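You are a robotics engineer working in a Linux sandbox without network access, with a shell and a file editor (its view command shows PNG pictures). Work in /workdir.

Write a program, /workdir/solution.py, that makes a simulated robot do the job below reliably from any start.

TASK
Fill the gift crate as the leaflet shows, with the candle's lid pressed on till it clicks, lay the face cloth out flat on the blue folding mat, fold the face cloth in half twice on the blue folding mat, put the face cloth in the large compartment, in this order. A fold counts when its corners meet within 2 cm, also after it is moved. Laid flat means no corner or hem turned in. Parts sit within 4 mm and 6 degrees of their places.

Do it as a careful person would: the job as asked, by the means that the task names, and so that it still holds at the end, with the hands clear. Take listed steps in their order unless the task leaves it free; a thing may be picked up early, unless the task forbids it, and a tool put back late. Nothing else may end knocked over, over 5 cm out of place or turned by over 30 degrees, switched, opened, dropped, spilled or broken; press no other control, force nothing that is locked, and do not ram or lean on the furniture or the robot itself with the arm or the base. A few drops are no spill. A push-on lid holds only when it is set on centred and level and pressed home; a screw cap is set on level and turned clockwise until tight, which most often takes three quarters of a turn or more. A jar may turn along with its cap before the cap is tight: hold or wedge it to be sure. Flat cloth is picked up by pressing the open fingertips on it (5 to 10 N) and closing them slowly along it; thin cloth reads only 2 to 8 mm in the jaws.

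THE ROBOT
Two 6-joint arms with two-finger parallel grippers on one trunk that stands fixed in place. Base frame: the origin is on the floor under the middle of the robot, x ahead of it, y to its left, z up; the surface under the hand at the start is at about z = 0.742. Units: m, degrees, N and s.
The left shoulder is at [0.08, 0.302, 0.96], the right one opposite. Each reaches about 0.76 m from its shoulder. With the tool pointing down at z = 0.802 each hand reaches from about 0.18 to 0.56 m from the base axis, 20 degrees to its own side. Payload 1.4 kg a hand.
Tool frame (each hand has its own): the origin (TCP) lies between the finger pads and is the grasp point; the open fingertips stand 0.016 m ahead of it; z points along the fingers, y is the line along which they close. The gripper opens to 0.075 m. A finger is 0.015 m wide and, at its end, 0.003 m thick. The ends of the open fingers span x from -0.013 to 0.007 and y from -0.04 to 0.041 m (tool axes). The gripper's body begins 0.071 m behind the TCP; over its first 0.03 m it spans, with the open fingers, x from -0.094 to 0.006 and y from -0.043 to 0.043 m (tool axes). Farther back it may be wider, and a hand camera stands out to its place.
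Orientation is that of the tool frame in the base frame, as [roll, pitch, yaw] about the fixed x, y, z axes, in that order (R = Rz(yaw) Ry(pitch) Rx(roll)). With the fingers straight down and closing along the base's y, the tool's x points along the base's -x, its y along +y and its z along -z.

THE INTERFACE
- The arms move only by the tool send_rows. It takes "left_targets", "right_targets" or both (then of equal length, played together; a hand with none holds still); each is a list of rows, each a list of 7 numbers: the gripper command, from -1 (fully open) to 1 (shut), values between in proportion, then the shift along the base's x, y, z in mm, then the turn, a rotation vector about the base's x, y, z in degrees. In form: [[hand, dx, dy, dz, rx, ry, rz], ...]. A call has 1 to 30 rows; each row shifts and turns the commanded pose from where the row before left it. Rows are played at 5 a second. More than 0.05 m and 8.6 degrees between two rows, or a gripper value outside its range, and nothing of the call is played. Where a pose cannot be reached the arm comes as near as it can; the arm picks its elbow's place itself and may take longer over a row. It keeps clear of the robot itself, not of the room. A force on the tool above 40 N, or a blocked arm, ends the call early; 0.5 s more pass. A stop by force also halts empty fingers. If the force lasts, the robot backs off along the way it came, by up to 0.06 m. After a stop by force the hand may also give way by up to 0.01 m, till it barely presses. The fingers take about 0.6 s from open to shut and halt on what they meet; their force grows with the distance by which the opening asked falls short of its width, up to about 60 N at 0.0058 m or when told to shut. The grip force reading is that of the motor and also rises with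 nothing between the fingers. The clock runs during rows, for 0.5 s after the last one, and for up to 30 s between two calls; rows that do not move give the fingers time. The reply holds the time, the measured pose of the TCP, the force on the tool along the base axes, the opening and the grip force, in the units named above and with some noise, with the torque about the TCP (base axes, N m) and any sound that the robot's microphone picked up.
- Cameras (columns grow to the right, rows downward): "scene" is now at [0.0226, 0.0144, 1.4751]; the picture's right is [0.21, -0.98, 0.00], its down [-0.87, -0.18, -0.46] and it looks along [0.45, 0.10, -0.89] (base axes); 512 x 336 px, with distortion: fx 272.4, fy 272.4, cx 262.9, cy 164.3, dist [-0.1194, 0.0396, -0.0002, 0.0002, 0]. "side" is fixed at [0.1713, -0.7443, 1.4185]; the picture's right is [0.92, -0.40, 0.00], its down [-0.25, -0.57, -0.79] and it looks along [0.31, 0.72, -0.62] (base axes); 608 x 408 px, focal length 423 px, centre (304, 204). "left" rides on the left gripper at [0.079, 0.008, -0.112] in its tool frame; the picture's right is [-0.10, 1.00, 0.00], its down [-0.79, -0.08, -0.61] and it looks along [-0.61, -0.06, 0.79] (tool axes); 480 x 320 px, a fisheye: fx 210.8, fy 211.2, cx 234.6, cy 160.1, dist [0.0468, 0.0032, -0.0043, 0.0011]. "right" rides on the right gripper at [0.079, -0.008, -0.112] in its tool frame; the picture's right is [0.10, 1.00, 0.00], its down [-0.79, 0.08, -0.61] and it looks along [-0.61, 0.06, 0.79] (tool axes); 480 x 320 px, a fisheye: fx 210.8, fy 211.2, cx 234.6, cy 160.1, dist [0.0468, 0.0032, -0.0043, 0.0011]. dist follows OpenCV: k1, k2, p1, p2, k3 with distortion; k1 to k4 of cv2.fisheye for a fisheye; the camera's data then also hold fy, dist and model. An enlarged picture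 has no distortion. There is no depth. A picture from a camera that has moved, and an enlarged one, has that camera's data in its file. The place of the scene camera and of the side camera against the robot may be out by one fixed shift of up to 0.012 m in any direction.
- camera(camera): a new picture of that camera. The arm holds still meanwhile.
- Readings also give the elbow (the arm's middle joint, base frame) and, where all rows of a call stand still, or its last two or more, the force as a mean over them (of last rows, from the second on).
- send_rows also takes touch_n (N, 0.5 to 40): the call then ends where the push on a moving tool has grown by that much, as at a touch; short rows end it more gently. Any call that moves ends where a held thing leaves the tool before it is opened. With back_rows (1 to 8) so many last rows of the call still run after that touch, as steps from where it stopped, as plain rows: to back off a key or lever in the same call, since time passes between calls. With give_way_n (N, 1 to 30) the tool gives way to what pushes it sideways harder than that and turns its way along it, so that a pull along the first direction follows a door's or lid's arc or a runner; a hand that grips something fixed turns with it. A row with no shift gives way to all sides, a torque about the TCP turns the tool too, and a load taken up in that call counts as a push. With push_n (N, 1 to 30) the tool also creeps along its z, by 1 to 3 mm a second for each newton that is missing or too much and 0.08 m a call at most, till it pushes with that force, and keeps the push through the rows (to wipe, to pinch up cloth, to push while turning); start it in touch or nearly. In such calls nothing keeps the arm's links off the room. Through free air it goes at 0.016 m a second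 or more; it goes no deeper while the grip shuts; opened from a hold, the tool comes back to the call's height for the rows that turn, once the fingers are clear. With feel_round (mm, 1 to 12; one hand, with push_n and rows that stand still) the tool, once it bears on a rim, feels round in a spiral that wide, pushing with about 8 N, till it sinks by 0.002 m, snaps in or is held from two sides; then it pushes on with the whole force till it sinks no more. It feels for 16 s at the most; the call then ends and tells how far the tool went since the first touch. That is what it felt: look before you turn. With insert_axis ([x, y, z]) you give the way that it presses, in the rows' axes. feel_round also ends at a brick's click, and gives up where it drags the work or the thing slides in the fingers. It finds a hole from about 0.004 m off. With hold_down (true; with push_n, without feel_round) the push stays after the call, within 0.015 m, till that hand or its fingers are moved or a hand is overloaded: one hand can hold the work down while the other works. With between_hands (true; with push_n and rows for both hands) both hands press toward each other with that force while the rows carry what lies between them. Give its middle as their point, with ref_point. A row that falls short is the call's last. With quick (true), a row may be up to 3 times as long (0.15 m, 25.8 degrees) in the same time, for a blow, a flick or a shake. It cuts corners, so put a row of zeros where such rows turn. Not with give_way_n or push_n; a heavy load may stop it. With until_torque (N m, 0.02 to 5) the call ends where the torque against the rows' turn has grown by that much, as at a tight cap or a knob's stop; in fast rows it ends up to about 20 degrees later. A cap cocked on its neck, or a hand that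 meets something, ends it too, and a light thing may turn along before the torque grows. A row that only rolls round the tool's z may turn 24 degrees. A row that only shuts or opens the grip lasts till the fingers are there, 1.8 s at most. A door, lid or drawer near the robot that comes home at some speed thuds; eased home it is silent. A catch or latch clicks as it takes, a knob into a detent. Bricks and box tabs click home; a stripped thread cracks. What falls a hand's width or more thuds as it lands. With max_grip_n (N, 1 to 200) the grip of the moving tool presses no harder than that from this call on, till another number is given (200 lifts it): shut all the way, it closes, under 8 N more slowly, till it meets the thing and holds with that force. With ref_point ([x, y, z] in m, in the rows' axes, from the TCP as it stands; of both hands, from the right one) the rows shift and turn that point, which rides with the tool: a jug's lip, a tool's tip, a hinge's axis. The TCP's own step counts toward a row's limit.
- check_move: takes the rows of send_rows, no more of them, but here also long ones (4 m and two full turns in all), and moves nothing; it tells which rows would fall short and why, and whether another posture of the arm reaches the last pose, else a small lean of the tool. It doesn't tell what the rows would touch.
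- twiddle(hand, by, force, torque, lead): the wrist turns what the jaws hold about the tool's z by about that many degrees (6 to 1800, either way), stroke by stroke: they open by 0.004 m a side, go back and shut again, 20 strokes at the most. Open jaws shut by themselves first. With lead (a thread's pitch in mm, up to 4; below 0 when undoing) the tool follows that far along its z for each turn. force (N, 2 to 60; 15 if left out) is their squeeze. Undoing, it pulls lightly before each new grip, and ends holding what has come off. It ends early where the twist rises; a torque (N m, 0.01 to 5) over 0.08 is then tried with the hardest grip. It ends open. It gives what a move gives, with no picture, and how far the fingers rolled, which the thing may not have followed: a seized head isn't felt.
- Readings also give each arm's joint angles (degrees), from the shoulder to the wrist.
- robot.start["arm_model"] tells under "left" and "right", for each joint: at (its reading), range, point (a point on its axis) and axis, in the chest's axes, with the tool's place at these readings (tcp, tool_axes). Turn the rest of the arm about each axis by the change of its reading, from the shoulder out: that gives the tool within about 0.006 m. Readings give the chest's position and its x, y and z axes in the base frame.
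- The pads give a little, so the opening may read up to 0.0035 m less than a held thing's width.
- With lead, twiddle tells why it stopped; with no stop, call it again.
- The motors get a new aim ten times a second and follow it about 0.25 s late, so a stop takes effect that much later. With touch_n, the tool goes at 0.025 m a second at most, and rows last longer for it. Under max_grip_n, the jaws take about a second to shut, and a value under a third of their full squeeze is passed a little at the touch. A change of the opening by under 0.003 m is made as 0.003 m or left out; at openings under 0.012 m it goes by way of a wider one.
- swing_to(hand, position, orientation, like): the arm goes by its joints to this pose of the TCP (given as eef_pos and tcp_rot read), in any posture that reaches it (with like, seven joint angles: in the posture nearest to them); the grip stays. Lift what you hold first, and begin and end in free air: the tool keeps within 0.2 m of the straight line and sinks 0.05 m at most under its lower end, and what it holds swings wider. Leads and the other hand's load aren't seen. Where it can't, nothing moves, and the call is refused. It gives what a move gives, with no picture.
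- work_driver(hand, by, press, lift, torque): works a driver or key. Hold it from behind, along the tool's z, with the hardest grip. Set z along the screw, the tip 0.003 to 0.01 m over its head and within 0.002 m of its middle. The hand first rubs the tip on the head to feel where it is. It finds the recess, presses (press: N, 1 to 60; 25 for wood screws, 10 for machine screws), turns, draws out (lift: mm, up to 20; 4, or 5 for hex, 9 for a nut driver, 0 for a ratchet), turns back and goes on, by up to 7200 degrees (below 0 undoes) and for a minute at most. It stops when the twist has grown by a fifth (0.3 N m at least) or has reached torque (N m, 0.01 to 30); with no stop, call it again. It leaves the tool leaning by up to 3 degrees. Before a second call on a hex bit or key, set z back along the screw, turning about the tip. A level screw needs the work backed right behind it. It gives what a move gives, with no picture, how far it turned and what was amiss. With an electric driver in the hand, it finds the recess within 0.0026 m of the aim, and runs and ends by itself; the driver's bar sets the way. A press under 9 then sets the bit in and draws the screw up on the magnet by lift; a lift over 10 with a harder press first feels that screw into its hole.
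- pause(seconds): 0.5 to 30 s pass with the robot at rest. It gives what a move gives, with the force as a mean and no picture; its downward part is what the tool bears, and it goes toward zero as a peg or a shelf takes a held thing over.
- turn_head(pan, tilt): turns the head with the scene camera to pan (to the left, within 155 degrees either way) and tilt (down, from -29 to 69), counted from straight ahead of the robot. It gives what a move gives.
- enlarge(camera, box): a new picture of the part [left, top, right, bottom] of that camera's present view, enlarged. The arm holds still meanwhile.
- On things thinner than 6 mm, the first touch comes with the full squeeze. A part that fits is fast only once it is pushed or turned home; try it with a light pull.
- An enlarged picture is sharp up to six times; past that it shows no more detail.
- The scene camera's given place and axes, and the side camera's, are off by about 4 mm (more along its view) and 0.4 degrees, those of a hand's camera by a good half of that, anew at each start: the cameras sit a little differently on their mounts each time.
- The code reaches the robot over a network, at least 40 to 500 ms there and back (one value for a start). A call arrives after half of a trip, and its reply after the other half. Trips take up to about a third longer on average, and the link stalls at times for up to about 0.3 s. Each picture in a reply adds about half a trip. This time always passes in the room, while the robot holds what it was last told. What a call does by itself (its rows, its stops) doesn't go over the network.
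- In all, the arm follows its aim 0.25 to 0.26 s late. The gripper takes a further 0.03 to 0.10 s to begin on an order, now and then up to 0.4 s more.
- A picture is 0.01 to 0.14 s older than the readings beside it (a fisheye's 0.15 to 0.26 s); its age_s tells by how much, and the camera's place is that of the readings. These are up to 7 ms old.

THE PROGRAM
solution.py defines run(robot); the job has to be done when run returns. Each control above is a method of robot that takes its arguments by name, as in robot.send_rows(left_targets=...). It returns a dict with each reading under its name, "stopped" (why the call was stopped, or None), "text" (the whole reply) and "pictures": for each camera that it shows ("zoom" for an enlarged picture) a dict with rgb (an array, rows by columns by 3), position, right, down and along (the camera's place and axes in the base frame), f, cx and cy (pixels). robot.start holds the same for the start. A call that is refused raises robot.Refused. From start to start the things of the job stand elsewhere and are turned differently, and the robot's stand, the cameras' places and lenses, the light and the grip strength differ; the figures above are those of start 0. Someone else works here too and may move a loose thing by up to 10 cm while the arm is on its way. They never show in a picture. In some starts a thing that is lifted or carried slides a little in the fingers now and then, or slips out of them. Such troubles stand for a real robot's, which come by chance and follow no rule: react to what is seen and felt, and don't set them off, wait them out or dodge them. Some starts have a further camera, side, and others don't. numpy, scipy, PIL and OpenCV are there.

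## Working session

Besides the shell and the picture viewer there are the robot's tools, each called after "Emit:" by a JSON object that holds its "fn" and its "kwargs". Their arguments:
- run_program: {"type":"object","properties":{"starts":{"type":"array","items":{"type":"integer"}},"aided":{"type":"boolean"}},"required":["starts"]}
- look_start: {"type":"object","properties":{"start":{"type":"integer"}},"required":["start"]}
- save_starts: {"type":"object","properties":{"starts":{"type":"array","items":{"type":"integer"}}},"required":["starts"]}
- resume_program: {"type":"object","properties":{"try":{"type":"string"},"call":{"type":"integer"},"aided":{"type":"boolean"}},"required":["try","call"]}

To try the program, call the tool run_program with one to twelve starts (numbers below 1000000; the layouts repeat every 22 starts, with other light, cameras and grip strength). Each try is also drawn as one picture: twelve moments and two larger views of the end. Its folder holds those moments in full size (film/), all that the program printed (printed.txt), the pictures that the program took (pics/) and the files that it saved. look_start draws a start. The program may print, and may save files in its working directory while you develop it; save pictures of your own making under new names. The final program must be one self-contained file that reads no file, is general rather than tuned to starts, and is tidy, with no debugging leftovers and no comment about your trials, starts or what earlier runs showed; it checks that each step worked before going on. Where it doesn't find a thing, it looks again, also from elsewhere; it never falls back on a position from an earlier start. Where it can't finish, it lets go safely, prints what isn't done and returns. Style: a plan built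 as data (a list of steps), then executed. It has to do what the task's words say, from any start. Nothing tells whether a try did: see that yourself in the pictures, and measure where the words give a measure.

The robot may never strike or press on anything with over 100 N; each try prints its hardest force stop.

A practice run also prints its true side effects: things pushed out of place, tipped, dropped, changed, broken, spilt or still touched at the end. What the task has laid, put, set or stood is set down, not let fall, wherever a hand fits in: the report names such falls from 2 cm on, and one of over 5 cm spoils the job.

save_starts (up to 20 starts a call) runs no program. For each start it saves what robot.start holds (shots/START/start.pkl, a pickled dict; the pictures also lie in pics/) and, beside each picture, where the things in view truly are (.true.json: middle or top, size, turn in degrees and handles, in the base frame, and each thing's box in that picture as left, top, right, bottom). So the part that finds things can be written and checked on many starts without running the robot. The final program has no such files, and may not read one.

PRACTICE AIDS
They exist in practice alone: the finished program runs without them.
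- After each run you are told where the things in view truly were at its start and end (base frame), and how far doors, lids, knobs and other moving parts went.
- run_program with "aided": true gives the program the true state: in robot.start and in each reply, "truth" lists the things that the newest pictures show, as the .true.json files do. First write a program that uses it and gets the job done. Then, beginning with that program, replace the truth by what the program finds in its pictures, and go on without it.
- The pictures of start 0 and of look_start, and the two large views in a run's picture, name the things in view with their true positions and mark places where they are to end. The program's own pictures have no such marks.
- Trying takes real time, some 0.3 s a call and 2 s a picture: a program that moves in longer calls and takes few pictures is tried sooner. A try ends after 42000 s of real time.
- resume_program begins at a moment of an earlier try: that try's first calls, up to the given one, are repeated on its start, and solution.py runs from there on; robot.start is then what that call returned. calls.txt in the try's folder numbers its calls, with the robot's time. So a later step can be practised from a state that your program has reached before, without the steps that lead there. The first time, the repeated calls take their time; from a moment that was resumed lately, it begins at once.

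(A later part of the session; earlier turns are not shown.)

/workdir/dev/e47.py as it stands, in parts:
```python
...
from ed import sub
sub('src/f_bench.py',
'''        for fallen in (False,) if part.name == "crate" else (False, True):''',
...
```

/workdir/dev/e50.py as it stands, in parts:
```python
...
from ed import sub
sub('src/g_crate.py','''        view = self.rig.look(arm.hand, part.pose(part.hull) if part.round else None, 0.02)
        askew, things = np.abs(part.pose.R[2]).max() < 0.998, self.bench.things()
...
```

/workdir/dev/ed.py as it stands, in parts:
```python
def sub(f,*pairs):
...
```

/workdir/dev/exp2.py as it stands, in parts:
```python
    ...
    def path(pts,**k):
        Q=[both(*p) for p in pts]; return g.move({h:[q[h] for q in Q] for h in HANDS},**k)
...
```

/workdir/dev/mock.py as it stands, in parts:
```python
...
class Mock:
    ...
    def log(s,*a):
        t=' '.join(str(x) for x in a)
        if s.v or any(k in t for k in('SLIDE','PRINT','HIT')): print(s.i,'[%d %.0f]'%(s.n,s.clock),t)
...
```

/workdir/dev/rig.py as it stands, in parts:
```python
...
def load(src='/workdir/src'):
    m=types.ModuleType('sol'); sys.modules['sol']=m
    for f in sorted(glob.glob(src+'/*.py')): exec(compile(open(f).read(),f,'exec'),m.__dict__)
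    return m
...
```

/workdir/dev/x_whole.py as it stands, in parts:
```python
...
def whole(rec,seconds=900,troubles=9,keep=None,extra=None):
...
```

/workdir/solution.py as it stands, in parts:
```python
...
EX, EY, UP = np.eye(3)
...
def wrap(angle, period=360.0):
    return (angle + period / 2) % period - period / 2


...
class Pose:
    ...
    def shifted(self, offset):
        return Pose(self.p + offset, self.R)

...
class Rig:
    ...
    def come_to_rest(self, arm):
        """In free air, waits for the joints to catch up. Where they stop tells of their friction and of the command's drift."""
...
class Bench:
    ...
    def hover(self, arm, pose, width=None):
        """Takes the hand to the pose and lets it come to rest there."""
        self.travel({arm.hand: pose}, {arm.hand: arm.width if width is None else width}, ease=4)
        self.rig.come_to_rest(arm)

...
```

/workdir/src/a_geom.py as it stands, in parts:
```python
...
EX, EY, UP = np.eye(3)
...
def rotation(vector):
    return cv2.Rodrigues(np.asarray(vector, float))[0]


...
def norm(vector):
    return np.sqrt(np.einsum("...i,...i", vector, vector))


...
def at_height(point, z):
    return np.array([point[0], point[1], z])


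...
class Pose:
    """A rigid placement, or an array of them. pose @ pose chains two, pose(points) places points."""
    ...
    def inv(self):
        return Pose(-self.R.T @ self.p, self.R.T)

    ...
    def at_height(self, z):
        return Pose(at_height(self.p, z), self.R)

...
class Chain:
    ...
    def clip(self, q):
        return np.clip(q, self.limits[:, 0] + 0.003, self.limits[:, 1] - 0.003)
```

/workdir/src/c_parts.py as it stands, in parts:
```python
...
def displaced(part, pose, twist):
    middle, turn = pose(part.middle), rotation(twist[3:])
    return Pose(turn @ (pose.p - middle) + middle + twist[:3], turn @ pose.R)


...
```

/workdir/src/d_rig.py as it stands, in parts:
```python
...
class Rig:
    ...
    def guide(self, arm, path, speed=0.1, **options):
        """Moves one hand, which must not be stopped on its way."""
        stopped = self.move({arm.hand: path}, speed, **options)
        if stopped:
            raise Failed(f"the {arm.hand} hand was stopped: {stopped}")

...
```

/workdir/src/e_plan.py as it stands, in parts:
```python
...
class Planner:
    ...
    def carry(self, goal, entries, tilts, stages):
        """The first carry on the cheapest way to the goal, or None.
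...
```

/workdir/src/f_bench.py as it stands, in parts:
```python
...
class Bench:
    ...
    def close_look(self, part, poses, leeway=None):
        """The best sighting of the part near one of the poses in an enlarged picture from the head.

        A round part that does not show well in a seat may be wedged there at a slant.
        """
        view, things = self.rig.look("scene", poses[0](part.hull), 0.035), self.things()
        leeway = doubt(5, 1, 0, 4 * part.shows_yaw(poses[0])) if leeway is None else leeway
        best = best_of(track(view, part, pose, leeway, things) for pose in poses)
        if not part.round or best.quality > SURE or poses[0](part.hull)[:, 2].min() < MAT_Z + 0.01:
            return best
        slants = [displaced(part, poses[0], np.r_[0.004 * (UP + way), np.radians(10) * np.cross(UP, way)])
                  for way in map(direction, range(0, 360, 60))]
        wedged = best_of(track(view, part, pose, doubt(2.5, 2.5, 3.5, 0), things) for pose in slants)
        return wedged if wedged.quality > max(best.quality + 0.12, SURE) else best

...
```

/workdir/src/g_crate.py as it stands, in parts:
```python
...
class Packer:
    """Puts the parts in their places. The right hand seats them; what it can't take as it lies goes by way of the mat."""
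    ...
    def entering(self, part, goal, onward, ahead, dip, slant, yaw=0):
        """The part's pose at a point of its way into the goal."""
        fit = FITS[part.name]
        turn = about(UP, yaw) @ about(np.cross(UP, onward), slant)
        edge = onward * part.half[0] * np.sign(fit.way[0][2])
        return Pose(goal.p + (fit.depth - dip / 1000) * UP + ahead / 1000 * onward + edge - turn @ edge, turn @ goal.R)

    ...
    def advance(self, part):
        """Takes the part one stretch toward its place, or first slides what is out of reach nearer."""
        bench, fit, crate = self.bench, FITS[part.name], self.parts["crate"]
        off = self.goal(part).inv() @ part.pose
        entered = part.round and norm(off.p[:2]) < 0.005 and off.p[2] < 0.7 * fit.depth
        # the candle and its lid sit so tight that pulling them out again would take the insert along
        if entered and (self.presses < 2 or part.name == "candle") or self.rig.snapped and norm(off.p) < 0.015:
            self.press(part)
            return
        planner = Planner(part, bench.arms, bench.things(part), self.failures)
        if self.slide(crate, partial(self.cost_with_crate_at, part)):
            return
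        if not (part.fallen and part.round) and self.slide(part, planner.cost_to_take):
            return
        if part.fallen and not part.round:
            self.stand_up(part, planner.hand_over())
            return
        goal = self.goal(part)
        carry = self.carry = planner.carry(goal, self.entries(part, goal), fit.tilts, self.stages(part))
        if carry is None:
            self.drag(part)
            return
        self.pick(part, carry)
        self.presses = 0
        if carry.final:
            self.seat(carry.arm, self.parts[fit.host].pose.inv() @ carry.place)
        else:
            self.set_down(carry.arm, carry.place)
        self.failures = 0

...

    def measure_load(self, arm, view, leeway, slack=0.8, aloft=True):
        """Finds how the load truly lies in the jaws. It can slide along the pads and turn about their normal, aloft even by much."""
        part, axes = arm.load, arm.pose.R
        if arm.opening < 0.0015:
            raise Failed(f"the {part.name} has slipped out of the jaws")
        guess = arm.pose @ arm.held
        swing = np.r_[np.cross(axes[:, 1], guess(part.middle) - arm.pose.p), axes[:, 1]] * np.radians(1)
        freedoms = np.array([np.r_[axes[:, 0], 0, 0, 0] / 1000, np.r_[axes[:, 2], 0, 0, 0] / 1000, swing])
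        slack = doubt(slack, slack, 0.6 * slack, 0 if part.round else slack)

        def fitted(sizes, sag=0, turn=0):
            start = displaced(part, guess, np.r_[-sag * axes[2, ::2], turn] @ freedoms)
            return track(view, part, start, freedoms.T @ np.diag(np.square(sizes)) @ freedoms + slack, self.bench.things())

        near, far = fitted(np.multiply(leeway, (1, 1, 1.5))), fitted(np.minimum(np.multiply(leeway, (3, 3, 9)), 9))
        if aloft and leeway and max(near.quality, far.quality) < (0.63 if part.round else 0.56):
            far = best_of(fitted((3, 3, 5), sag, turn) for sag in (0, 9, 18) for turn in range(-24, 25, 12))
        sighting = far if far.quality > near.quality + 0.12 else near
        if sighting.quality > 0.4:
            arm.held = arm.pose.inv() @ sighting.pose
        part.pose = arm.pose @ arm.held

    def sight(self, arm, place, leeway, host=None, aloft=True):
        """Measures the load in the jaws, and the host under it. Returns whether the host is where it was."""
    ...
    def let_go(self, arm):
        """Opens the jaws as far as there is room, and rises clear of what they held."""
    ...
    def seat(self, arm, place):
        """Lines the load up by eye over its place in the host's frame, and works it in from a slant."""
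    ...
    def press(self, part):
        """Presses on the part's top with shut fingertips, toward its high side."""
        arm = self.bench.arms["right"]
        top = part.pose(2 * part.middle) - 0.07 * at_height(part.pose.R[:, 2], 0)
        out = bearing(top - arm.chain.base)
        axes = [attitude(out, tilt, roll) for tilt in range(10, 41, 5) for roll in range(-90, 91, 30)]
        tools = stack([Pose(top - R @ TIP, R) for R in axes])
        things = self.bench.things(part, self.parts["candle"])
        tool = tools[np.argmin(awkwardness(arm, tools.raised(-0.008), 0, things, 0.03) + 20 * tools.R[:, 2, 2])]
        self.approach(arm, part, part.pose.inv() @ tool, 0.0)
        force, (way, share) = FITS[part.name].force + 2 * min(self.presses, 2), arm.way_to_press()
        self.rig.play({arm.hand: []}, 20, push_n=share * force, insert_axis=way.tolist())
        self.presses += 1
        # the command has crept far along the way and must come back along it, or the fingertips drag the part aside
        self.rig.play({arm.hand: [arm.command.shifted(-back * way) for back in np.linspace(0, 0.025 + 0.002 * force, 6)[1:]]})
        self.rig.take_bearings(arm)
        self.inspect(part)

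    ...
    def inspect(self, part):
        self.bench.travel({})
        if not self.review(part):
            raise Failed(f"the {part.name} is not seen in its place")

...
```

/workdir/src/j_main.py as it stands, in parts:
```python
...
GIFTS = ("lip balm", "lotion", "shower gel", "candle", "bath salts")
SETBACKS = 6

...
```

```bash
cd /workdir && cat src/i_cloth.py
```

```text
# ---------------------------------------------------------------- handling the cloth

HOVER = 0.07
PINCH_FORCE = 8
RELEASE_WIDTH = 0.046
TURNS = (0, -15, 15, -30, 30, -45, 45)
FOLD_ERROR = 0.019
MOST_STROKES = 80

# the arc of a fold of so many layers: share of the way, and height
ARCS = {1: ((0.05, 0.03), (0.21, 0.07), (0.47, 0.087), (0.68, 0.064), (0.815, 0.042), (0.95, 0.026), (1, 0.014)),
        2: ((0.05, 0.03), (0.21, 0.08), (0.47, 0.105), (0.68, 0.095), (0.85, 0.075), (0.936, 0.056), (0.976, 0.038), (1, 0.021))}


@dataclass
class Nip:
    """A pinch: where the outer finger meets the cloth's edge, the way into the cloth, and how much of it is gathered.

    The inner finger stays on its spot, the anchor, while the outer one pushes the edge up into a ridge against it.
    """
    edge: np.ndarray
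    inward: np.ndarray
    bite: float
    layers: int = 1

    def __post_init__(self):
        self.thickness = self.layers * CLOTH_THICKNESS
        self.width = self.bite + 0.008
        self.anchor = at_height(self.edge + self.bite * self.inward, MAT_Z)
        self.facing = bearing(-self.inward)
        self.lean = -np.degrees(np.arcsin(self.thickness / self.width))
        self.station = Station(self.anchor - self.width / 2 * self.inward, self.facing, self.lean, (9, 0), self.width)
        self.closing = self.inward * (self.width / 2 - min(self.thickness, 0.011))
        self.least, self.most = {1: 0.001, 2: 0.0032, 4: 0.0069}[self.layers], FULL_OPENING
        self.exact = self.layers < 4

    def stroke(self, points, facing, lean, give=45, haste=1.0):
        """Stations from this pinch through the points, turning on the way to the facing and the lean."""
        way = np.cumsum(norm(np.diff([self.anchor] + points, axis=0)))
        return [self.station] + [Station(point, self.facing + min(1, 2 * share) * wrap(facing - self.facing),
                                         self.lean + min(1, haste * share) * (lean - self.lean), (30 / self.layers, give))
                                 for point, share in zip(points, way / way[-1])]


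class Ridge(Nip):
    """A pinch with both fingers on the cloth, which meet at the anchor and raise a ridge in its upper layers."""

    def __post_init__(self):
        super().__post_init__()
        self.width, self.lean, self.closing, self.exact = 0.032, 0.0, 0 * UP, False
        self.anchor = at_height(self.anchor, self.edge[2] - CLOTH_THICKNESS / 2)
        self.station = Station(self.anchor, self.facing, 0.0, (9, 0), self.width)
        self.most = 0.0058


def corner_nip(corner, turn, bite=0.036, kind=Nip, layers=1):
    """A pinch on the corner that closes along its diagonal, or turned from that by up to 45 degrees."""
    hem = about(UP, 135 * np.sign(turn)) @ corner.outward
    return kind(corner.point + bite * abs(turn) / 81 * hem, about(UP, turn) @ -corner.outward, bite * (1 - abs(turn) / 270), layers)


def side_nip(outline, hand, distance, bite, layers):
    """A pinch on the left or right edge of the folded cloth, at that distance from its far end."""
    quad = outline.quad()
    far = quad["far", hand].point
    along = unit(far - quad["near", hand].point)
    return Nip(outline.nearest(far - distance * along), SIDE[hand] * np.cross(along, UP), bite, layers)


def folding(nip, onto, lean, lead, drag=0 * UP):
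    """Stations that carry the pinched edge over in an arc and lay it on the one opposite, with a lead for what springs back.

    The whole cloth may first be dragged some way, for which the hand goes a little farther.
    """
    arc = ((-0.045, 0.012),) * bool(drag.any()) + ARCS[nip.layers]
    points = [nip.anchor + drag + share * (onto.anchor + lead - nip.anchor) + height * UP for share, height in arc]
    return nip.stroke(points, bearing(onto.inward), lean, 30, 1.4)


@dataclass
class Stroke:
    """What one hand does with the cloth: its pinch, the same pinch where the edge is to lie, and its poses on the way there.

    After that it opens and draws off. The cloth comes along by the drag before it is folded.
    """
    cost: float
    arm: Arm
    nip: Nip
    onto: Nip
    poses: list
    after: list
    drag: np.ndarray

    def shift(self, offset):
        self.poses, self.after = ([pose.shifted(offset) for pose in poses] for poses in (self.poses, self.after))


def feasible(strokes):
    return max((stroke.cost for stroke in strokes), default=np.inf) < np.inf


def cheapest(strokes):
    """The cheapest of the strokes, or the first that is easy."""
    best = None
    for stroke in strokes:
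        best = stroke if best is None or stroke.cost < best.cost else best
        if best.cost < 1.2:
            break
    return best


def hand_gap(strokes):
    """How near the two hands come to each other, as the robot reckons it."""
    return hand_gaps({s.arm.hand: stack([s.arm.chain.forward(s.arm.joints_for(pose)[0]) for pose in s.poses]) for s in strokes}).min()


def both_hands(stroke):
    """Of the strokes that each hand can make with its pinch turned this way or that, the cheapest two that leave room."""
    stroke = cache(stroke)
    best = [cheapest(stroke(hand, turn) for turn in TURNS[:5]) for hand in HANDS]
    if not feasible(best) or hand_gap(best) > 0.037:
        return best
    pairs = filter(feasible, product(*([stroke(hand, turn) for turn in TURNS] for hand in HANDS)))
    return next((pair for pair in sorted(pairs, key=lambda pair: pair[0].cost + pair[1].cost) if hand_gap(pair) > 0.045), [])


class Folder:
    """Spreads, folds and stows the face cloth."""

    def __init__(self, bench):
        self.bench, self.rig, self.arms = bench, bench.rig, bench.arms
        self.crate = bench.parts["crate"]
        self.outline, self.near_misses, self.balked, self.strokes_made = None, 0, False, 0

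    def spread(self):
        self.look(1)
        self.near_misses = 0
        for bite in (0.036, 0.05, 0.064):
            if self.lies_in(2):
                self.rework(self.by_top_corners(bite))
        for _ in range(4):
            if self.lay_out():
                return
            self.shake_out()
        raise Failed("the face cloth does not come out flat")

    def lay_out(self):
        """Lays the cloth out by the ends of a hem for as long as that opens it; returns whether it has come out flat."""
        mishaps = 0
        for _ in range(6):
            if self.lies_in(1) and feasible(self.first_fold()):
                return True
            self.near_misses += self.outline.openness > 0.9
            strokes = [] if self.is_stowed() or self.lies_in(4) else self.by_tip() or self.by_two_corners()
            if not feasible(strokes) or mishaps == 3:
                break
            if not self.rework(strokes):
                mishaps += 1
            elif len(strokes) == 2 and self.outline.openness < 0.6:
                break
        return self.lies_in(1)

    def shake_out(self):
        """Opens a cloth that shows no hem.

        Trailed by a corner, it ends in the opposite one. Laid down by these two, it makes a triangle with the others at its tip.
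        """
        for kind in (Ridge, Nip, Nip):
            if self.rework(self.by_one_corner(kind)) and self.outline.longest_way()[1] > 1.2 * CLOTH_SIDE:
                break
        if self.outline.longest_way()[1] > 1.1 * CLOTH_SIDE and not self.by_tip():
            self.rework(self.by_diagonal())

    def rework(self, strokes):
        """Carries the strokes out if there is a way, and looks again; returns whether they went through."""
        done = feasible(strokes) and self.perform(strokes)
        self.look(1)
        return done

    def fold(self, layers):
        """Folds the cloth, which lies in so many layers, in half."""
        for _ in range(4):
            self.perform(self.first_fold() if layers == 1 else self.second_fold(), onto_itself=True)
            self.look(2 * layers)
            if self.is_folded(2 * layers):
                return
            if not self.is_folded(layers):
                break
        raise Failed("the corners of the face cloth do not meet")

    def stow(self):
        for _ in range(4):
            self.perform(self.stowing())
            self.look(4)
            if self.is_stowed() and self.outline.fold_error(4) < FOLD_ERROR + 0.001:
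                return
            if not self.lies_in(4):
                break
        raise Failed("the face cloth does not lie folded in the large compartment")

    def look(self, layers):
        """Takes the cloth's outline from the head, with the hands out of the way."""
        self.bench.fixtures["heap"].pose = None
        self.bench.find(self.crate)
        z = MAT_Z + layers * CLOTH_THICKNESS / 2
        for pan in (0, 35, -35):
            try:
                view = self.rig.turn_head(pan, HEAD_TILT) if pan else self.rig.look("scene")
                places = view.on_plane(np.dstack(np.indices(view.size[::-1])[::-1]), z)
                rough = Outline(view, z, view.mask("cloth") & (norm(places - self.bench.mat.p) < 0.75))
                self.outline = Outline(self.rig.look("scene", rough.points, 0.03), z)
                return
            except Failed:
                continue
            finally:
                if pan:
                    self.rig.turn_head(0, HEAD_TILT)
        raise Failed("the face cloth is not to be seen")

    def lies_in(self, layers):
        """Whether the cloth lies on the mat in so many flat layers. Each lay leaves its corners a little more pleated."""
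        outline, corners = self.outline, self.outline.quad().values()
        beyond = (np.abs(self.bench.mat.local(outline.points)[:, :2]) - MAT_HALF).max()
        if layers == 1:
            return (outline.measures(1, 1, 0.022) and beyond < 0.003 and outline.top().openness > outline.openness - 0.06
                    and max(corner.flaw for corner in corners) < 2.5 + 0.5 * min(self.near_misses, 3))
        return beyond < 0.05 and (outline.measures(0.5, 1, 0.024) if layers == 2 else outline.measures(0.52, 0.52, 0.03))

    def is_folded(self, layers):
        return self.lies_in(layers) and (layers == 1 or self.outline.fold_error(layers) < FOLD_ERROR)

    def is_stowed(self):
        beyond = np.abs(self.crate.pose.local(self.outline.points)[:, :2] - COMPARTMENT[:2]).max()
        return beyond < 0.115 and 0.17 < self.outline.openness < 0.33

    def by_two_corners(self):
        """The strokes that lay the cloth out by two corners, or first bring one of these within reach."""
        for corners, over in self.hems():
            strokes = both_hands(partial(self.laying, corners, over, ()))
            if not strokes:
                continue
            worst = max(strokes, key=lambda stroke: stroke.cost)
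            side, base, corner = SIDE[worst.arm.hand], worst.arm.chain.base, corners[worst.arm.hand]
            x = np.clip(corner.point[0], 0.3, 0.42)
            spot = np.array([x, base[1] - side * np.sqrt(0.48 ** 2 - (x - base[0]) ** 2), MAT_Z])
            astray = (corner.point - spot)[1] * side < 0.02 and norm(corner.point - spot) > 0.02
            if worst.cost > 2.2 and astray and self.outline.openness < 0.75:
                stroke = self.trailing(corner, [(corner.point + spot) / 2 + 0.02 * UP, spot + 0.007 * UP])
                if stroke.cost < np.inf:
                    return [stroke]
            if worst.cost < np.inf:
                return strokes
        return []

    def by_top_corners(self, bite):
        """The strokes that undo the first fold. Their pinches keep off the lower layer's edge, which would come along."""
        quad = self.outline.top().quad()
        overhang = max(2 * norm(quad["near", hand].point - quad["far", hand].point) + 0.01 - CLOTH_SIDE for hand in HANDS)
        corners = {hand: quad["near", hand] for hand in HANDS}
        return both_hands(partial(self.laying, corners, True, HANDS, bite=bite + np.clip(0.7 * overhang, 0, 0.016)))

    def by_one_corner(self, kind):
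        """The stroke that hangs the cloth from one corner and trails it from the left toward the crate, as far as it can."""
        outline, mat = self.outline.top() if kind is Ridge else self.outline, self.bench.mat
        corners = sorted(outline.corners, key=lambda corner: min(corner.flaw, 4) - 20 * corner.point @ direction(115))
        last = -0.09 - mat.p[1] / 2
        ways = (list(mat([(-0.05, last + length, 0.37), (-0.05, last + 0.45 * length, 0.13), (-0.05, last, 0.007)]))
                for length in (0.42, 0.25, 0.1))
        strokes = (self.trailing(corner, [at_height(corner.point, MAT_Z + 0.15)] + way, kind) for way in ways for corner in corners[:2])
        return next(([stroke] for stroke in strokes if stroke.cost < np.inf), [])

    def by_diagonal(self):
        """The strokes that lift the cloth by its two ends and draw it over the mat, with the other corners trailing."""
        way, length = self.outline.longest_way()

        def stroke(hand, turn):
            side = SIDE[hand]
            nip, y = corner_nip(self.outline.outermost(side * way), turn), 0.05 + side * (length / 2 - 0.036)
            lay = list(self.bench.mat([(x, y, z) for x, z in ((-0.13, 0.29), (-0.15, 0.25), (-0.08, 0.17), (0.02, 0.06), (0.07, 0.011))]))
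            return self.plan(hand, nip, nip.stroke([nip.anchor + 0.04 * UP] + lay, 90 * side + turn, 0), cost=abs(turn) / 30)

        return both_hands(stroke)

    def by_tip(self):
        """The strokes that lay a triangle out by the upper corner at its tip and by one of its ends."""
        triangle = self.outline.triangle()
        hems = [(triangle[1:], "left"), (triangle[:2], "right")] if triangle else []
        for (left, right), on_top in hems:
            gap = left.point - right.point
            over = np.cross(gap, self.outline.middle - right.point)[2] < 0
            strokes = both_hands(partial(self.laying, {"left": left, "right": right}, over, [on_top])) if gap[1] > 0.12 else []
            if feasible(strokes):
                return strokes
        return []

    def hems(self):
        """Pairs of sharp corners that may be the ends of one hem, best first.

        Each comes as a corner for each hand, and whether the cloth turns over when it is laid out by them.
        """
        corners, hems = self.outline.corners, []
        for i, first in enumerate(corners):
            between = np.inf
            for second in corners[i + 1:] + corners[:i]:
                flaw, gap = max(first.flaw, second.flaw), second.point - first.point
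                if (flaw < min(2.5, between - 0.3) and 0.13 < norm(gap) < 1.07 * CLOTH_SIDE and abs(gap[1]) > 0.08
                        and np.cross(gap, self.outline.middle - first.point)[2] > 0):
                    over = gap[1] < 0
                    # what a fold or a lay has left undone has its free corners at the near end
                    rank = first.flaw + second.flaw - 3 * abs(gap[1]) + over * (0.4 if self.outline.openness > 0.9 else -0.4)
                    hems.append((rank, dict(zip(HANDS, (first, second) if over else (second, first))), over))
                between = min(between, second.flaw)
        hems = [hem[1:] for hem in sorted(hems, key=lambda hem: hem[0])[:3]]
        if self.outline.openness > 0.8:
            hems += [({hand: self.outline.quad()[end, hand] for hand in HANDS}, end == "near") for end in ENDS]
        return hems

    def plan(self, hand, nip, stations, onto=None, cost=0.0, drag=0 * UP):
        last, outward = stations[-1], -onto.inward if onto else 0 * UP
        after = [replace(last, point=last.point + off, width=RELEASE_WIDTH) for off in (0, 0.02 * outward + 0.015 * UP)]
        effort, poses = plan_stroke(self.arms[hand], stations + after, self.bench.things())
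        return Stroke(cost + effort, self.arms[hand], nip, onto, poses[:len(stations)], poses[len(stations):], drag)

    def laying(self, corners, over, on_top, hand, turn, bite=0.036):
        """The stroke that hangs the cloth from a hand's corner over the mat's near edge and draws it to the far one.

        The hands listed in `on_top` take their corner off other layers.
        """
        mat, side = self.bench.mat, SIDE[hand]
        far = CLOTH_SIDE / 2 + 0.002 - 0.012 * over - 0.16 * max(0, mat.p[0] - self.arms["right"].errors[9] - 0.44)
        place = Corner(mat((far, side * (CLOTH_SIDE / 2 + 0.006) - 0.004, 0)), mat.R @ unit((1, side, 0)), 0)
        nip, end = corner_nip(corners[hand], turn, bite, Ridge if hand in on_top else Nip), corner_nip(place, -turn if over else turn, bite)
        x, y, _ = mat.local(end.anchor)
        lay = list(mat([(-0.13, y, 0.3), (-0.17, y, 0.29), (-0.165, y, 0.25), (-0.11, y, 0.19),
                        (0, y, 0.1), (x - 0.03, y, 0.035), (x, y, CLOTH_THICKNESS + 0.007)]))
        lift = [nip.anchor + 0.04 * UP, at_height(0.6 * nip.anchor + 0.4 * lay[0], MAT_Z + 0.2)]
        return self.plan(hand, nip, nip.stroke(lift + lay, end.facing + 180 * over, 30 * over), end, abs(turn) / 15)

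    def trailing(self, corner, points, kind=Nip):
        """The stroke of either hand that lifts the corner and trails it through the points."""
        way = unit(at_height(points[-1] - points[-2], 0))

        def stroke(hand, turn):
            nip = corner_nip(corner, turn, kind=kind)
            facing = nip.facing + np.clip(wrap(bearing(way) + turn - nip.facing), -45, 45)
            return self.plan(hand, nip, nip.stroke([nip.anchor + 0.02 * UP] + points, facing, 0), cost=abs(turn) / 45)

        return cheapest(stroke(hand, turn) for turn in TURNS for hand in HANDS)

    def first_fold(self):
        """The strokes that lay the far corners on the near ones, after drawing these far enough from the trunk for a hand.

        They aim a little to the left, since the second fold pushes its inner layer out. They stop short if the pinches
        are askew, since the hem then curls under and unrolls when it is let go.
        """
        quad = self.outline.quad()
        lacking = np.clip(TRUNK_X + self.arms["right"].errors[9] + 0.133 - quad["near", "left"].point[0], 0, 0.1)

        def stroke(drag, short, hand, turn):
            nip, onto = corner_nip(quad["far", hand], turn, 0.019), corner_nip(quad["near", hand], -turn, 0.019)
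            lead = (short - 0.012 - 0.006 * SIDE[hand], 0.0058 + 0.0008 * SIDE[hand], 0)
            return self.plan(hand, nip, folding(nip, onto, 30, lead, drag), onto, abs(turn) / 10, drag)

        for drag in (lacking * EX, lacking / 2 * EX, 0 * EX):
            strokes = both_hands(partial(stroke, drag, 0.0))
            if feasible(strokes) or not drag.any():
                break
        askew = sum(abs(wrap(s.nip.facing - bearing(quad["far", s.arm.hand].outward))) for s in strokes)
        return both_hands(partial(stroke, drag, 0.0005 * min(askew, 30))) if askew > 1 else strokes

    def second_fold(self):
        """The stroke that lays the right end on the left one. It is the high part of its arc that decides where the crease forms."""
        onto, nip = (side_nip(self.outline, hand, 0.084, 0.025, 2) for hand in HANDS)

        def stroke(hand, tilt):
            ahead = 0.0055 + 0.0004 * (tilt - 17) if hand == "left" else -0.002
            stations = [replace(station, tilt=(tilt, 12)) for station in folding(nip, onto, 40, (ahead, 0.0052, 0))]
            return self.plan(hand, nip, stations, onto, ((tilt - 17) / 35) ** 2 + 0.5 * (hand == "right"))

        return [min((stroke(hand, tilt) for hand in HANDS for tilt in (17, 25, 32, 40)), key=lambda stroke: stroke.cost)]

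    def stowing(self):
        """The stroke that holds the four corners together, hangs the cloth into the large compartment and draws it flat."""
        crate, corner = self.crate.pose, self.outline.quad()["near", "left"]
        slope = ((-0.053, 0.2), (-0.053, 0.155), (-0.028, 0.1), (0.007, 0.057), (0.029, 0.04), (0.033, 0.027))
        lay = list(crate([COMPARTMENT + (0.003 - out, 0.003 + out, z) for out, z in slope]))

        def stroke(hand, turn):
            nip = corner_nip(corner, turn, 0.056, layers=4)
            lift = [nip.anchor + 0.05 * UP, nip.anchor + 0.2 * UP + 0.08 * nip.inward, at_height((nip.anchor + lay[0]) / 2, MAT_Z + 0.235)]
            return self.plan(hand, nip, nip.stroke(lift + lay, crate.yaw + 137 + turn, 0, 25), cost=abs(turn) / 5)

        return [cheapest(stroke(hand, turn) for turn in TURNS[:6] for hand in HANDS[::-1])]

    def perform(self, strokes, onto_itself=False):
        """Carries the strokes out as far as they go and leaves the hands clear; returns whether they went through."""
        if not feasible(strokes):
            raise Failed("there is no way to take the face cloth as it lies")
        self.strokes_made += 1
        if self.strokes_made > MOST_STROKES:
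            raise Failed("the face cloth has been taken up too often")
        try:
            self.pinch(strokes)
            self.carry(strokes, onto_itself)
            if onto_itself:
                self.line_up(strokes)
            self.let_go(strokes)
            return True
        except Failed as failure:
            print(f"face cloth: {failure}")
            return False
        finally:
            self.free_hands()

    def pinch(self, strokes):
        """Finds the edge anew from each hand, presses the open fingertips on it and closes them slowly.

        Right after a pinch that was given up, it goes by the head's new look alone if need be, and takes spare layers too.
        """
        rig, picky, self.balked = self.rig, not self.balked, True
        self.bench.travel({s.arm.hand: s.poses[0].raised(HOVER) for s in strokes},
                          {s.arm.hand: s.nip.width for s in strokes}, ease=4)
        tools = {}
        for s in strokes:
            rig.come_to_rest(s.arm)
            stretch = self.outline.stretch(s.nip.edge, s.nip.inward, 0.045)
            shift = self.outline.shift_in(rig.look(s.arm.hand), stretch, 0.012 if s.nip.exact else 0.02)
            if shift is None and picky:
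                raise Failed("it is no longer where it was")
            tools[s.arm.hand] = s.poses[0] if shift is None else s.poses[0].shifted(shift * s.nip.exact)
        self.bear_down(tools)
        shut = {s.arm.hand: s.arm.aim.shifted(s.nip.closing) for s in strokes}
        felt = [np.clip(s.arm.pose(TIP)[2] - s.poses[0](TIP)[2], -0.004, 0.004) for s in strokes]
        if rig.move(shut, rows=6, widths=dict.fromkeys(shut, 0.0), rest=1):
            rig.grip(dict.fromkeys(shut, 0.0))
        if not all(s.nip.least < s.arm.opening < (s.nip.most if picky else FULL_OPENING) for s in strokes):
            rig.move({hand: tool.raised(0.005) for hand, tool in tools.items()}, rows=3,
                     widths={s.arm.hand: s.nip.width for s in strokes})
            raise Failed("the jaws did not get the layers that they should")
        self.balked = False
        for s, height in zip(strokes, felt):
            s.shift(height * UP)
            s.poses[0] = s.arm.pose.raised(0.005)

    def bear_down(self, tools):
        """Lowers the open fingertips to these poses, and on till they press.

        An arm is stiffer the nearer its hand is. Each step ends downward, so that the joints' friction stays the same.
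        """
        arms = {hand: self.arms[hand] for hand in tools}
        idle = {hand: arm.force[2] for hand, arm in arms.items()}
        give = {hand: norm((tools[hand].p - arm.chain.base)[:2]) ** 2 / 300 for hand, arm in arms.items()}
        ways = {hand: [tool.raised(0.015), tool.raised(0.003 + 0.018 * abs(tool.R[2, 1]) - PINCH_FORCE * give[hand])]
                for hand, tool in tools.items()}
        if self.rig.move(ways, 0.1, 2, rest=2, max_grip_n=200):
            raise Failed("a hand was stopped on its way to it")
        for _ in range(4):
            missing = {hand: PINCH_FORCE + idle[hand] - arm.force[2] for hand, arm in arms.items()}
            rises = {hand: np.clip(-lack * give[hand], -0.006, 0.004) for hand, lack in missing.items() if not -4.5 < lack < 2.5}
            if not rises:
                break
            self.rig.move({hand: [arms[hand].aim.raised(rise + extra * (rise > 0)) for extra in (0.004, 0)]
                           for hand, rise in rises.items()}, rest=2)

    def carry(self, strokes, onto_itself):
        """Takes the hands through their poses.

        If the cloth slips from one of them, the other still lays it down; a fold that is not nearly done it takes back.
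        """
        stopped = self.rig.move({s.arm.hand: s.poses[1:len(s.poses) - 2 * s.nip.layers * onto_itself] for s in strokes}, 0.15, ease=3)
        if not stopped:
            return
        self.rig.call("pause", seconds=0.5)
        if any(s.arm.opening > 0.001 for s in strokes):
            reached = np.argmin([norm(pose.p - strokes[0].arm.pose.p) for pose in strokes[0].poses[:-1]])
            back = onto_itself and reached < len(strokes[0].poses) - 4
            self.rig.move({s.arm.hand: s.poses[reached::-1] if back else s.poses[reached + 1:] for s in strokes}, 0.15, ease=2)
        raise Failed(stopped)

    def line_up(self, strokes):
        """Lays the corners where the hands now see the lower ones, which the pinch and the carrying have shifted."""
        self.rig.call("pause", seconds=0.5)
        for s in strokes:
            stretch = self.outline.stretch(s.onto.edge, s.onto.inward, 0.028)
            shift = self.outline.shift_in(self.rig.look(s.arm.hand), stretch, 0.024, s.drag)
            if shift is not None:
                s.shift(shift)
        self.rig.move({s.arm.hand: s.poses[-2 * s.nip.layers:] for s in strokes}, 0.08, ease=3)

    def let_go(self, strokes):
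        opened, off = ({s.arm.hand: s.after[i] for s in strokes} for i in (0, 1))
        self.rig.move(opened, rows=3, rest=3, widths=dict.fromkeys(opened, RELEASE_WIDTH))
        self.rig.move({hand: [pose, pose.raised(0.035)] for hand, pose in off.items()}, 0.08)

    def free_hands(self):
        """Lowers what cloth is still held, opens the jaws and lifts the hands clear."""
        rig = self.rig
        holding = {hand: arm.aim.at_height(MAT_Z + 0.07) for hand, arm in self.arms.items()
                   if arm.width == 0 and arm.opening > 0.001 and arm.pose.p[2] > MAT_Z + 0.09}
        if holding:
            rig.move(holding, 0.12)
        shut = {hand: RELEASE_WIDTH for hand, arm in self.arms.items() if arm.width == 0}
        if shut:
            rig.grip(shut)
        low = {hand: arm.aim.at_height(MAT_Z + 0.11) for hand, arm in self.arms.items() if arm.aim.p[2] < MAT_Z + 0.1}
        if len(low) == 2:
            low["left"] = low["left"].shifted(0.05 * EY)
        if low:
            rig.move(low, 0.15)
        for arm in self.arms.values():
            rig.take_bearings(arm)
```

```bash
cd /workdir && python3 - <<'EOF'
import sys; sys.path.insert(0,'dev')
from ed import sub
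sub('src/f_bench.py',
'''        slants = [displaced(part, poses[0], np.r_[0.004 * (UP + way), np.radians(10) * np.cross(UP, way)])
                  for way in map(direction, range(0, 360, 60))]
''','''        slants = [displaced(part, poses[0], np.r_[0.004 * (UP + way), np.radians(slant) * np.cross(UP, way)])
                  for slant, step in ((10, 60), (24, 45), (38, 30)) for way in map(direction, range(0, 360, step))]
''')
sub('src/g_crate.py',
'''        entered = part.round and norm(off.p[:2]) < 0.005 and off.p[2] < 0.7 * fit.depth
        # the candle and its lid sit so tight that pulling them out again would take the insert along
        if entered and (self.presses < 2 or part.name == "candle") or self.rig.snapped and norm(off.p) < 0.015:
''','''        entered = part.round and norm(off.p[:2]) < 0.005 and off.p[2] < 0.7 * fit.depth and off.lean < 21
        # once upright, the candle sits so tight that pulling it out again would take the insert along
        tight = part.name == "candle" and off.lean < 8
        if entered and (self.presses < 2 or tight) or self.rig.snapped and norm(off.p) < 0.015:
''',
'''        self.presses = 0
        if carry.final:
''','''        self.presses = 0
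        if entered:
            self.loosen(carry.arm)
        if carry.final:
''',
'''    def measure_load(self''','''    def loosen(self, arm):
        """Turns a load that is wedged in its seat upright about its high edge, which frees it."""
        pose = arm.aim @ arm.held
        turn = np.cross(pose.R[:, 2], UP)
        upright = Pose(pose.p + arm.load.half[0] * norm(turn) * UP, rotation(turn) @ pose.R)
        self.rig.guide(arm, upright @ arm.held.inv(), 0.03, ease=2)

    def measure_load(self''',
'''        arm = self.bench.arms["right"]
        top = part.pose(2 * part.middle) - 0.07 * at_height(part.pose.R[:, 2], 0)
''','''        arm, rim = self.bench.arms["right"], 0.7 * part.drawn[-1].half[0]
        top = part.pose(2 * part.middle - np.clip(-0.07 * at_height(part.pose.R[2], 0), -rim, rim))
''')
sub('src/j_main.py','SETBACKS = 6','SETBACKS = 10')
EOF
sed -n 1,200p dev/job.py | head -90; sed -n 1,80p dev/instr.py | cut -c1-220
```

```text
from instr import *
S=load(); globals().update({k:v for k,v in S.__dict__.items() if not k.startswith('__')})
START=int(os.getcwd().split('start')[-1]) if 'start' in os.getcwd() else 0
class Quit(BaseException): pass
def save_state(rec,b,extra=None):
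    r=b.rig.robot; b.rig.robot=None
    pickle.dump((b,extra,rec.truth,rec.n),open('state_%d.pkl'%rec.n,'wb')); b.rig.robot=r; rec.log('CHECKPOINT',rec.n)
def begin(rec,seconds=1e9,troubles=99):
    ctx={}; w=instrument(S,rec,ctx); t0=rec.clock; n=[0]
    def pr(*a):
        rec.log('PRINT',*a); n[0]+=1
        if n[0]>troubles: raise Quit
    S.print=pr
    def guard(*a,**k):
        if rec.clock-t0>seconds: raise Quit
    w(S.Rig,'call',pre=guard)
    if rec.start['clock']>1:
        b,extra=restore(rec); del b.robot; b.rig.robot=rec
    else: b=S.Bench(rec)
    ctx['bench']=b; rec.wrap=w; return b
def trial(fn):
    def f(rec):
        try: fn(rec)
        except Quit: rec.log('QUIT')
    return guarded(f)
ORDER=('divider','insert','lip balm','lotion','shower gel','candle','bath salts','lid')
"""dev logging by monkeypatching"""
from rig import *
NAMES={'crate':'gift crate','divider':'crate divider','insert':'cork insert','shower gel':'shower gel bottle','lotion':'lotion bottle','lip balm':'lip balm stick','bath salts':'bath salts jar','candle':'travel candle','l
def instrument(S,rec,ctx):
    log=rec.log; S.print=lambda *a:log('PRINT',*a); tf=open('tracks.pkl','wb')
    mm=lambda v:(np.asarray(v)*1000).round(1)
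    def verr(part,pose):
        t=rec.truth.get(NAMES[part.name]); b=ctx.get('bench')
        if t is None or b is None: return ''
        off=np.array(rec.truth['blue folding mat']['top']); p=b.mat.local(pose(part.middle))+off
        y='' if part.round else ' yaw %.1f'%S.wrap(pose.yaw-b.mat.yaw-t['yaw']-90*(part.name=='crate'),180)
        return 'err %s%s lean %.1f/%s'%(mm(p-t['centre']),y,pose.lean,t['tilt'])
    tr=S.track
    def track(view,part,guess,unc,others=()):
        s=tr(view,part,guess,unc,others)
        if not ctx.get('quiet'):
            log('   track',part.name,'q %.2f'%s.quality,'moved',mm(s.pose(part.middle)-guess(part.middle)),'%.1f°'%guess.angle_to(s.pose),verr(part,s.pose))
            pickle.dump(dict(n=getattr(view,'n',None),cam=getattr(view,'cam',None),gains=getattr(view,'g',1),view=(view.pose.p,view.pose.R),part=part.name,guess=(guess.p,guess.R),unc=unc,pose=(s.pose.p,s.pose.R),q=s.qual
        return s
    S.track=track
    sp=S.spot
    def spot(view,part,others,upright=False):
        ctx['quiet']=1; s=sp(view,part,others,upright); ctx['quiet']=0
        if s and s.quality>.4: log('   spot',part.name,'q %.2f'%s.quality,verr(part,s.pose))
        return s
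    S.spot=spot
    fp=S.fit_patch
    def fit_patch(view,part,*a):
        ctx['quiet']=1; s=fp(view,part,*a); ctx['quiet']=0; log('   patch q %.2f'%s.quality,verr(part,s.pose)); return s
    S.fit_patch=fit_patch
    def safe(hook,*a,**k):
        try: hook and hook(*a,**k)
        except Exception as e: log('HOOKERR',repr(e))
    def wrapm(cls,name,pre=None,post=None):
        f=getattr(cls,name)
        def g(self,*a,**k):
            safe(pre,self,*a,**k)
            r=f(self,*a,**k)
            safe(post,r,self,*a,**k)
            return r
        setattr(cls,name,g)
    def tag(v,self,camera,*a,**k): v.n=rec.n; v.cam=camera; v.g=self.gains[camera]
    wrapm(S.Rig,'look',post=tag)
    def st(r,self,arm,pose,*a,**k):
        pose=pose[-1] if isinstance(pose,list) else pose
        log('   guide',arm.hand[0],'z %.4f off'%pose.p[2],mm(arm.pose.p-pose.p),np.degrees(S.rotvec(arm.pose.R@pose.R.T)).round(1),'F',arm.force.round(),'o',arm.opening)
    wrapm(S.Rig,'guide',post=st)
    wrapm(S.Rig,'grip',post=lambda r,self,w,*a,**k:log('   grip',{h:(round(float(x),4),self.arms[h].opening,self.reply.get(h+'_grasp_force')) for h,x in w.items()}))
    def lag(r,self,t,*a,**k):
        for h in t: a=self.arms[h]; log('   travel',h[0],t[h].p.round(3),'m %.1f'%a.margin(t[h]),'lag',np.degrees(a.chain.inverse(a.command)[0]-a.chain.inverse(a.reading)[0]).round(2),'o',a.opening)
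    wrapm(S.Bench,'travel',post=lag)
    def att(T): return 'hd %.0f tilt %.0f'%(S.bearing(np.cross(T.R[:,1],S.UP)),np.degrees(np.arctan2(-T.R[2,0],-T.R[2,2])))
    wrapm(S.Packer,'pick',pre=lambda self,part,c:log(' PICK',part.name,c.arm.hand,att(part.pose@c.grip),'->',att(c.place@c.grip),'tip',mm(c.hold.tool(S.TIP)),'w',c.hold.width,'final',c.final))
    for n in('seat','set_down','free_hands','let_go','press','stand_up','seize'): wrapm(S.Packer,n,pre=lambda *a,n=n,**k:log(' '+n.upper()))
    def rel(r,self,arm,place,lee,host=None,aloft=True):
        if host: o=self.goal(arm.load).inv()@arm.load.pose; log('   rel',mm(self.goal(arm.load).R@o.p),'lean %.1f'%o.lean,'' if arm.load.round else 'yaw %.1f'%S.wrap(o.yaw,180))
    wrapm(S.Packer,'sight',post=rel)
    wrapm(S.Rig,'come_to_rest',pre=lambda self,a:print(a.hand[0],*a.sense,*np.degrees(a.lag).round(3),*np.degrees(a.sense*a.friction).round(3),*mm(a.pose.p-a.aim.p),file=open('lags.txt','a')))
    wrapm(S.Bench,'find',pre=lambda self,p,*a,**k:log(' FIND',p.name))
    wrapm(S.Packer,'pack',pre=lambda self,n:log('PACK',n),post=lambda r,self,n:log('HOME',n,mm((self.goal(self.parts[n]).inv()@self.parts[n].pose).p),{k:v for k,v in rec.truth.get(NAMES[n],{}).items() if k not in('name',
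    ps=S.plan_slide
    def plan_slide(part,*a):
        r=ps(part,*a)
        if r: log(' SLIDE',part.name,r[0].hand,mm(part.pose.local(r[1](S.TIP))),r[1].R[:,2].round(2),mm(r[2]),'to',r[3].p.round(3),round(r[3].yaw))
        return r
    S.plan_slide=plan_slide
    return wrapm
```

```bash
cd /workdir && python3 - <<'EOF'
import sys; sys.path.insert(0,'dev')
from ed import sub
sub('src/g_crate.py','top = part.pose(2 * part.middle - np.clip(-0.07 * at_height(part.pose.R[2], 0), -rim, rim))','top = part.pose(2 * part.middle + np.clip(0.07 * at_height(part.pose.R[2], 0), -rim, rim))')
EOF
cat > dev/x_wedge.py <<'EOF'
from x_whole import *
WAYS={'A':([(-3,3.5,18),(2,5.5,18),(3,11,18),(3,13,18)],0),'B':([(4,-4,8),(9,0,0)],0),'C':([(0,-4,8),(0,0,0)],7),'D':([(-8,-3,8),(-8,1,8)],0),'E':([(4,-4,8),(13,0,0)],0)}
def wedger(modes):
    def extra(rec,b,say):
        todo=list(modes); seat=S.Packer.seat
        def bad(self,arm,place):
            part=arm.load
            if part.name!='candle' or not todo: return seat(self,arm,place)
            m=todo.pop(0); way,side=WAYS[m]; host=self.parts['insert']; rear=self.parts['crate'].pose.R[:,0]; rec.log('  FORCED',m)
            tool=lambda *p:self.entering(part,host.pose@place,rear,*p)@arm.held.inv()
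            self.bench.hover(arm,tool(-3,-18,18)); self.sight(arm,host.pose@place,2,host)
            for _ in range(2):
                self.rig.guide(arm,tool(-3,-5,18),.06,ease=3); self.rig.come_to_rest(arm); self.sight(arm,host.pose@place,.7,host)
            self.rig.guide(arm,[tool(*p).shifted(side/1000*EY) for p in way],.04,rows=2,rest=1)
            self.let_go(arm); part.pose=host.pose@place; self.inspect(part)
        S.Packer.seat=bad
        rec.wrap(S.Packer,'loosen',pre=lambda *a:rec.log(' LOOSEN'))
    return extra
EOF
cat > dev/x.py <<'EOF'
from x_wedge import *
MODES={783:'A',805:'BA',827:'EA',849:'CA',770:'BA',771:'AA',773:'CA',776:'DA',791:'EA',786:'AB',779:'DB',780:'BC'}
@trial
def run(rec):
    whole(rec,700,10,(0,1,2,3,4,8),wedger(MODES.get(START,'A')))
EOF
cp dev/stub.py solution.py; cd dev && L="[13]" timeout 500 python3 mock.py 0 2>&1 | tail -15
```

```text
13 [1 2]  SLIDE crate right [-107.6    0.3   30. ] [ 0.21 -0.05 -0.98] [-42.   0.   0.] to [ 0.488 -0.38   0.74 ] 0
13 [16 33]  SLIDE insert right [19.8  2.9 20. ] [ 0.8  -0.19 -0.57] [-97.1 -70.5   0. ] to [ 0.688 -0.534  0.74 ] -163
13 [123 273]  SLIDE lid right [ 7.8 14.9 13. ] [ 0.8   0.28 -0.54] [ -0. -60.   0.] to [ 0.719 -0.137  0.74 ] -7
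13 clock 336 cpu 20.3
```

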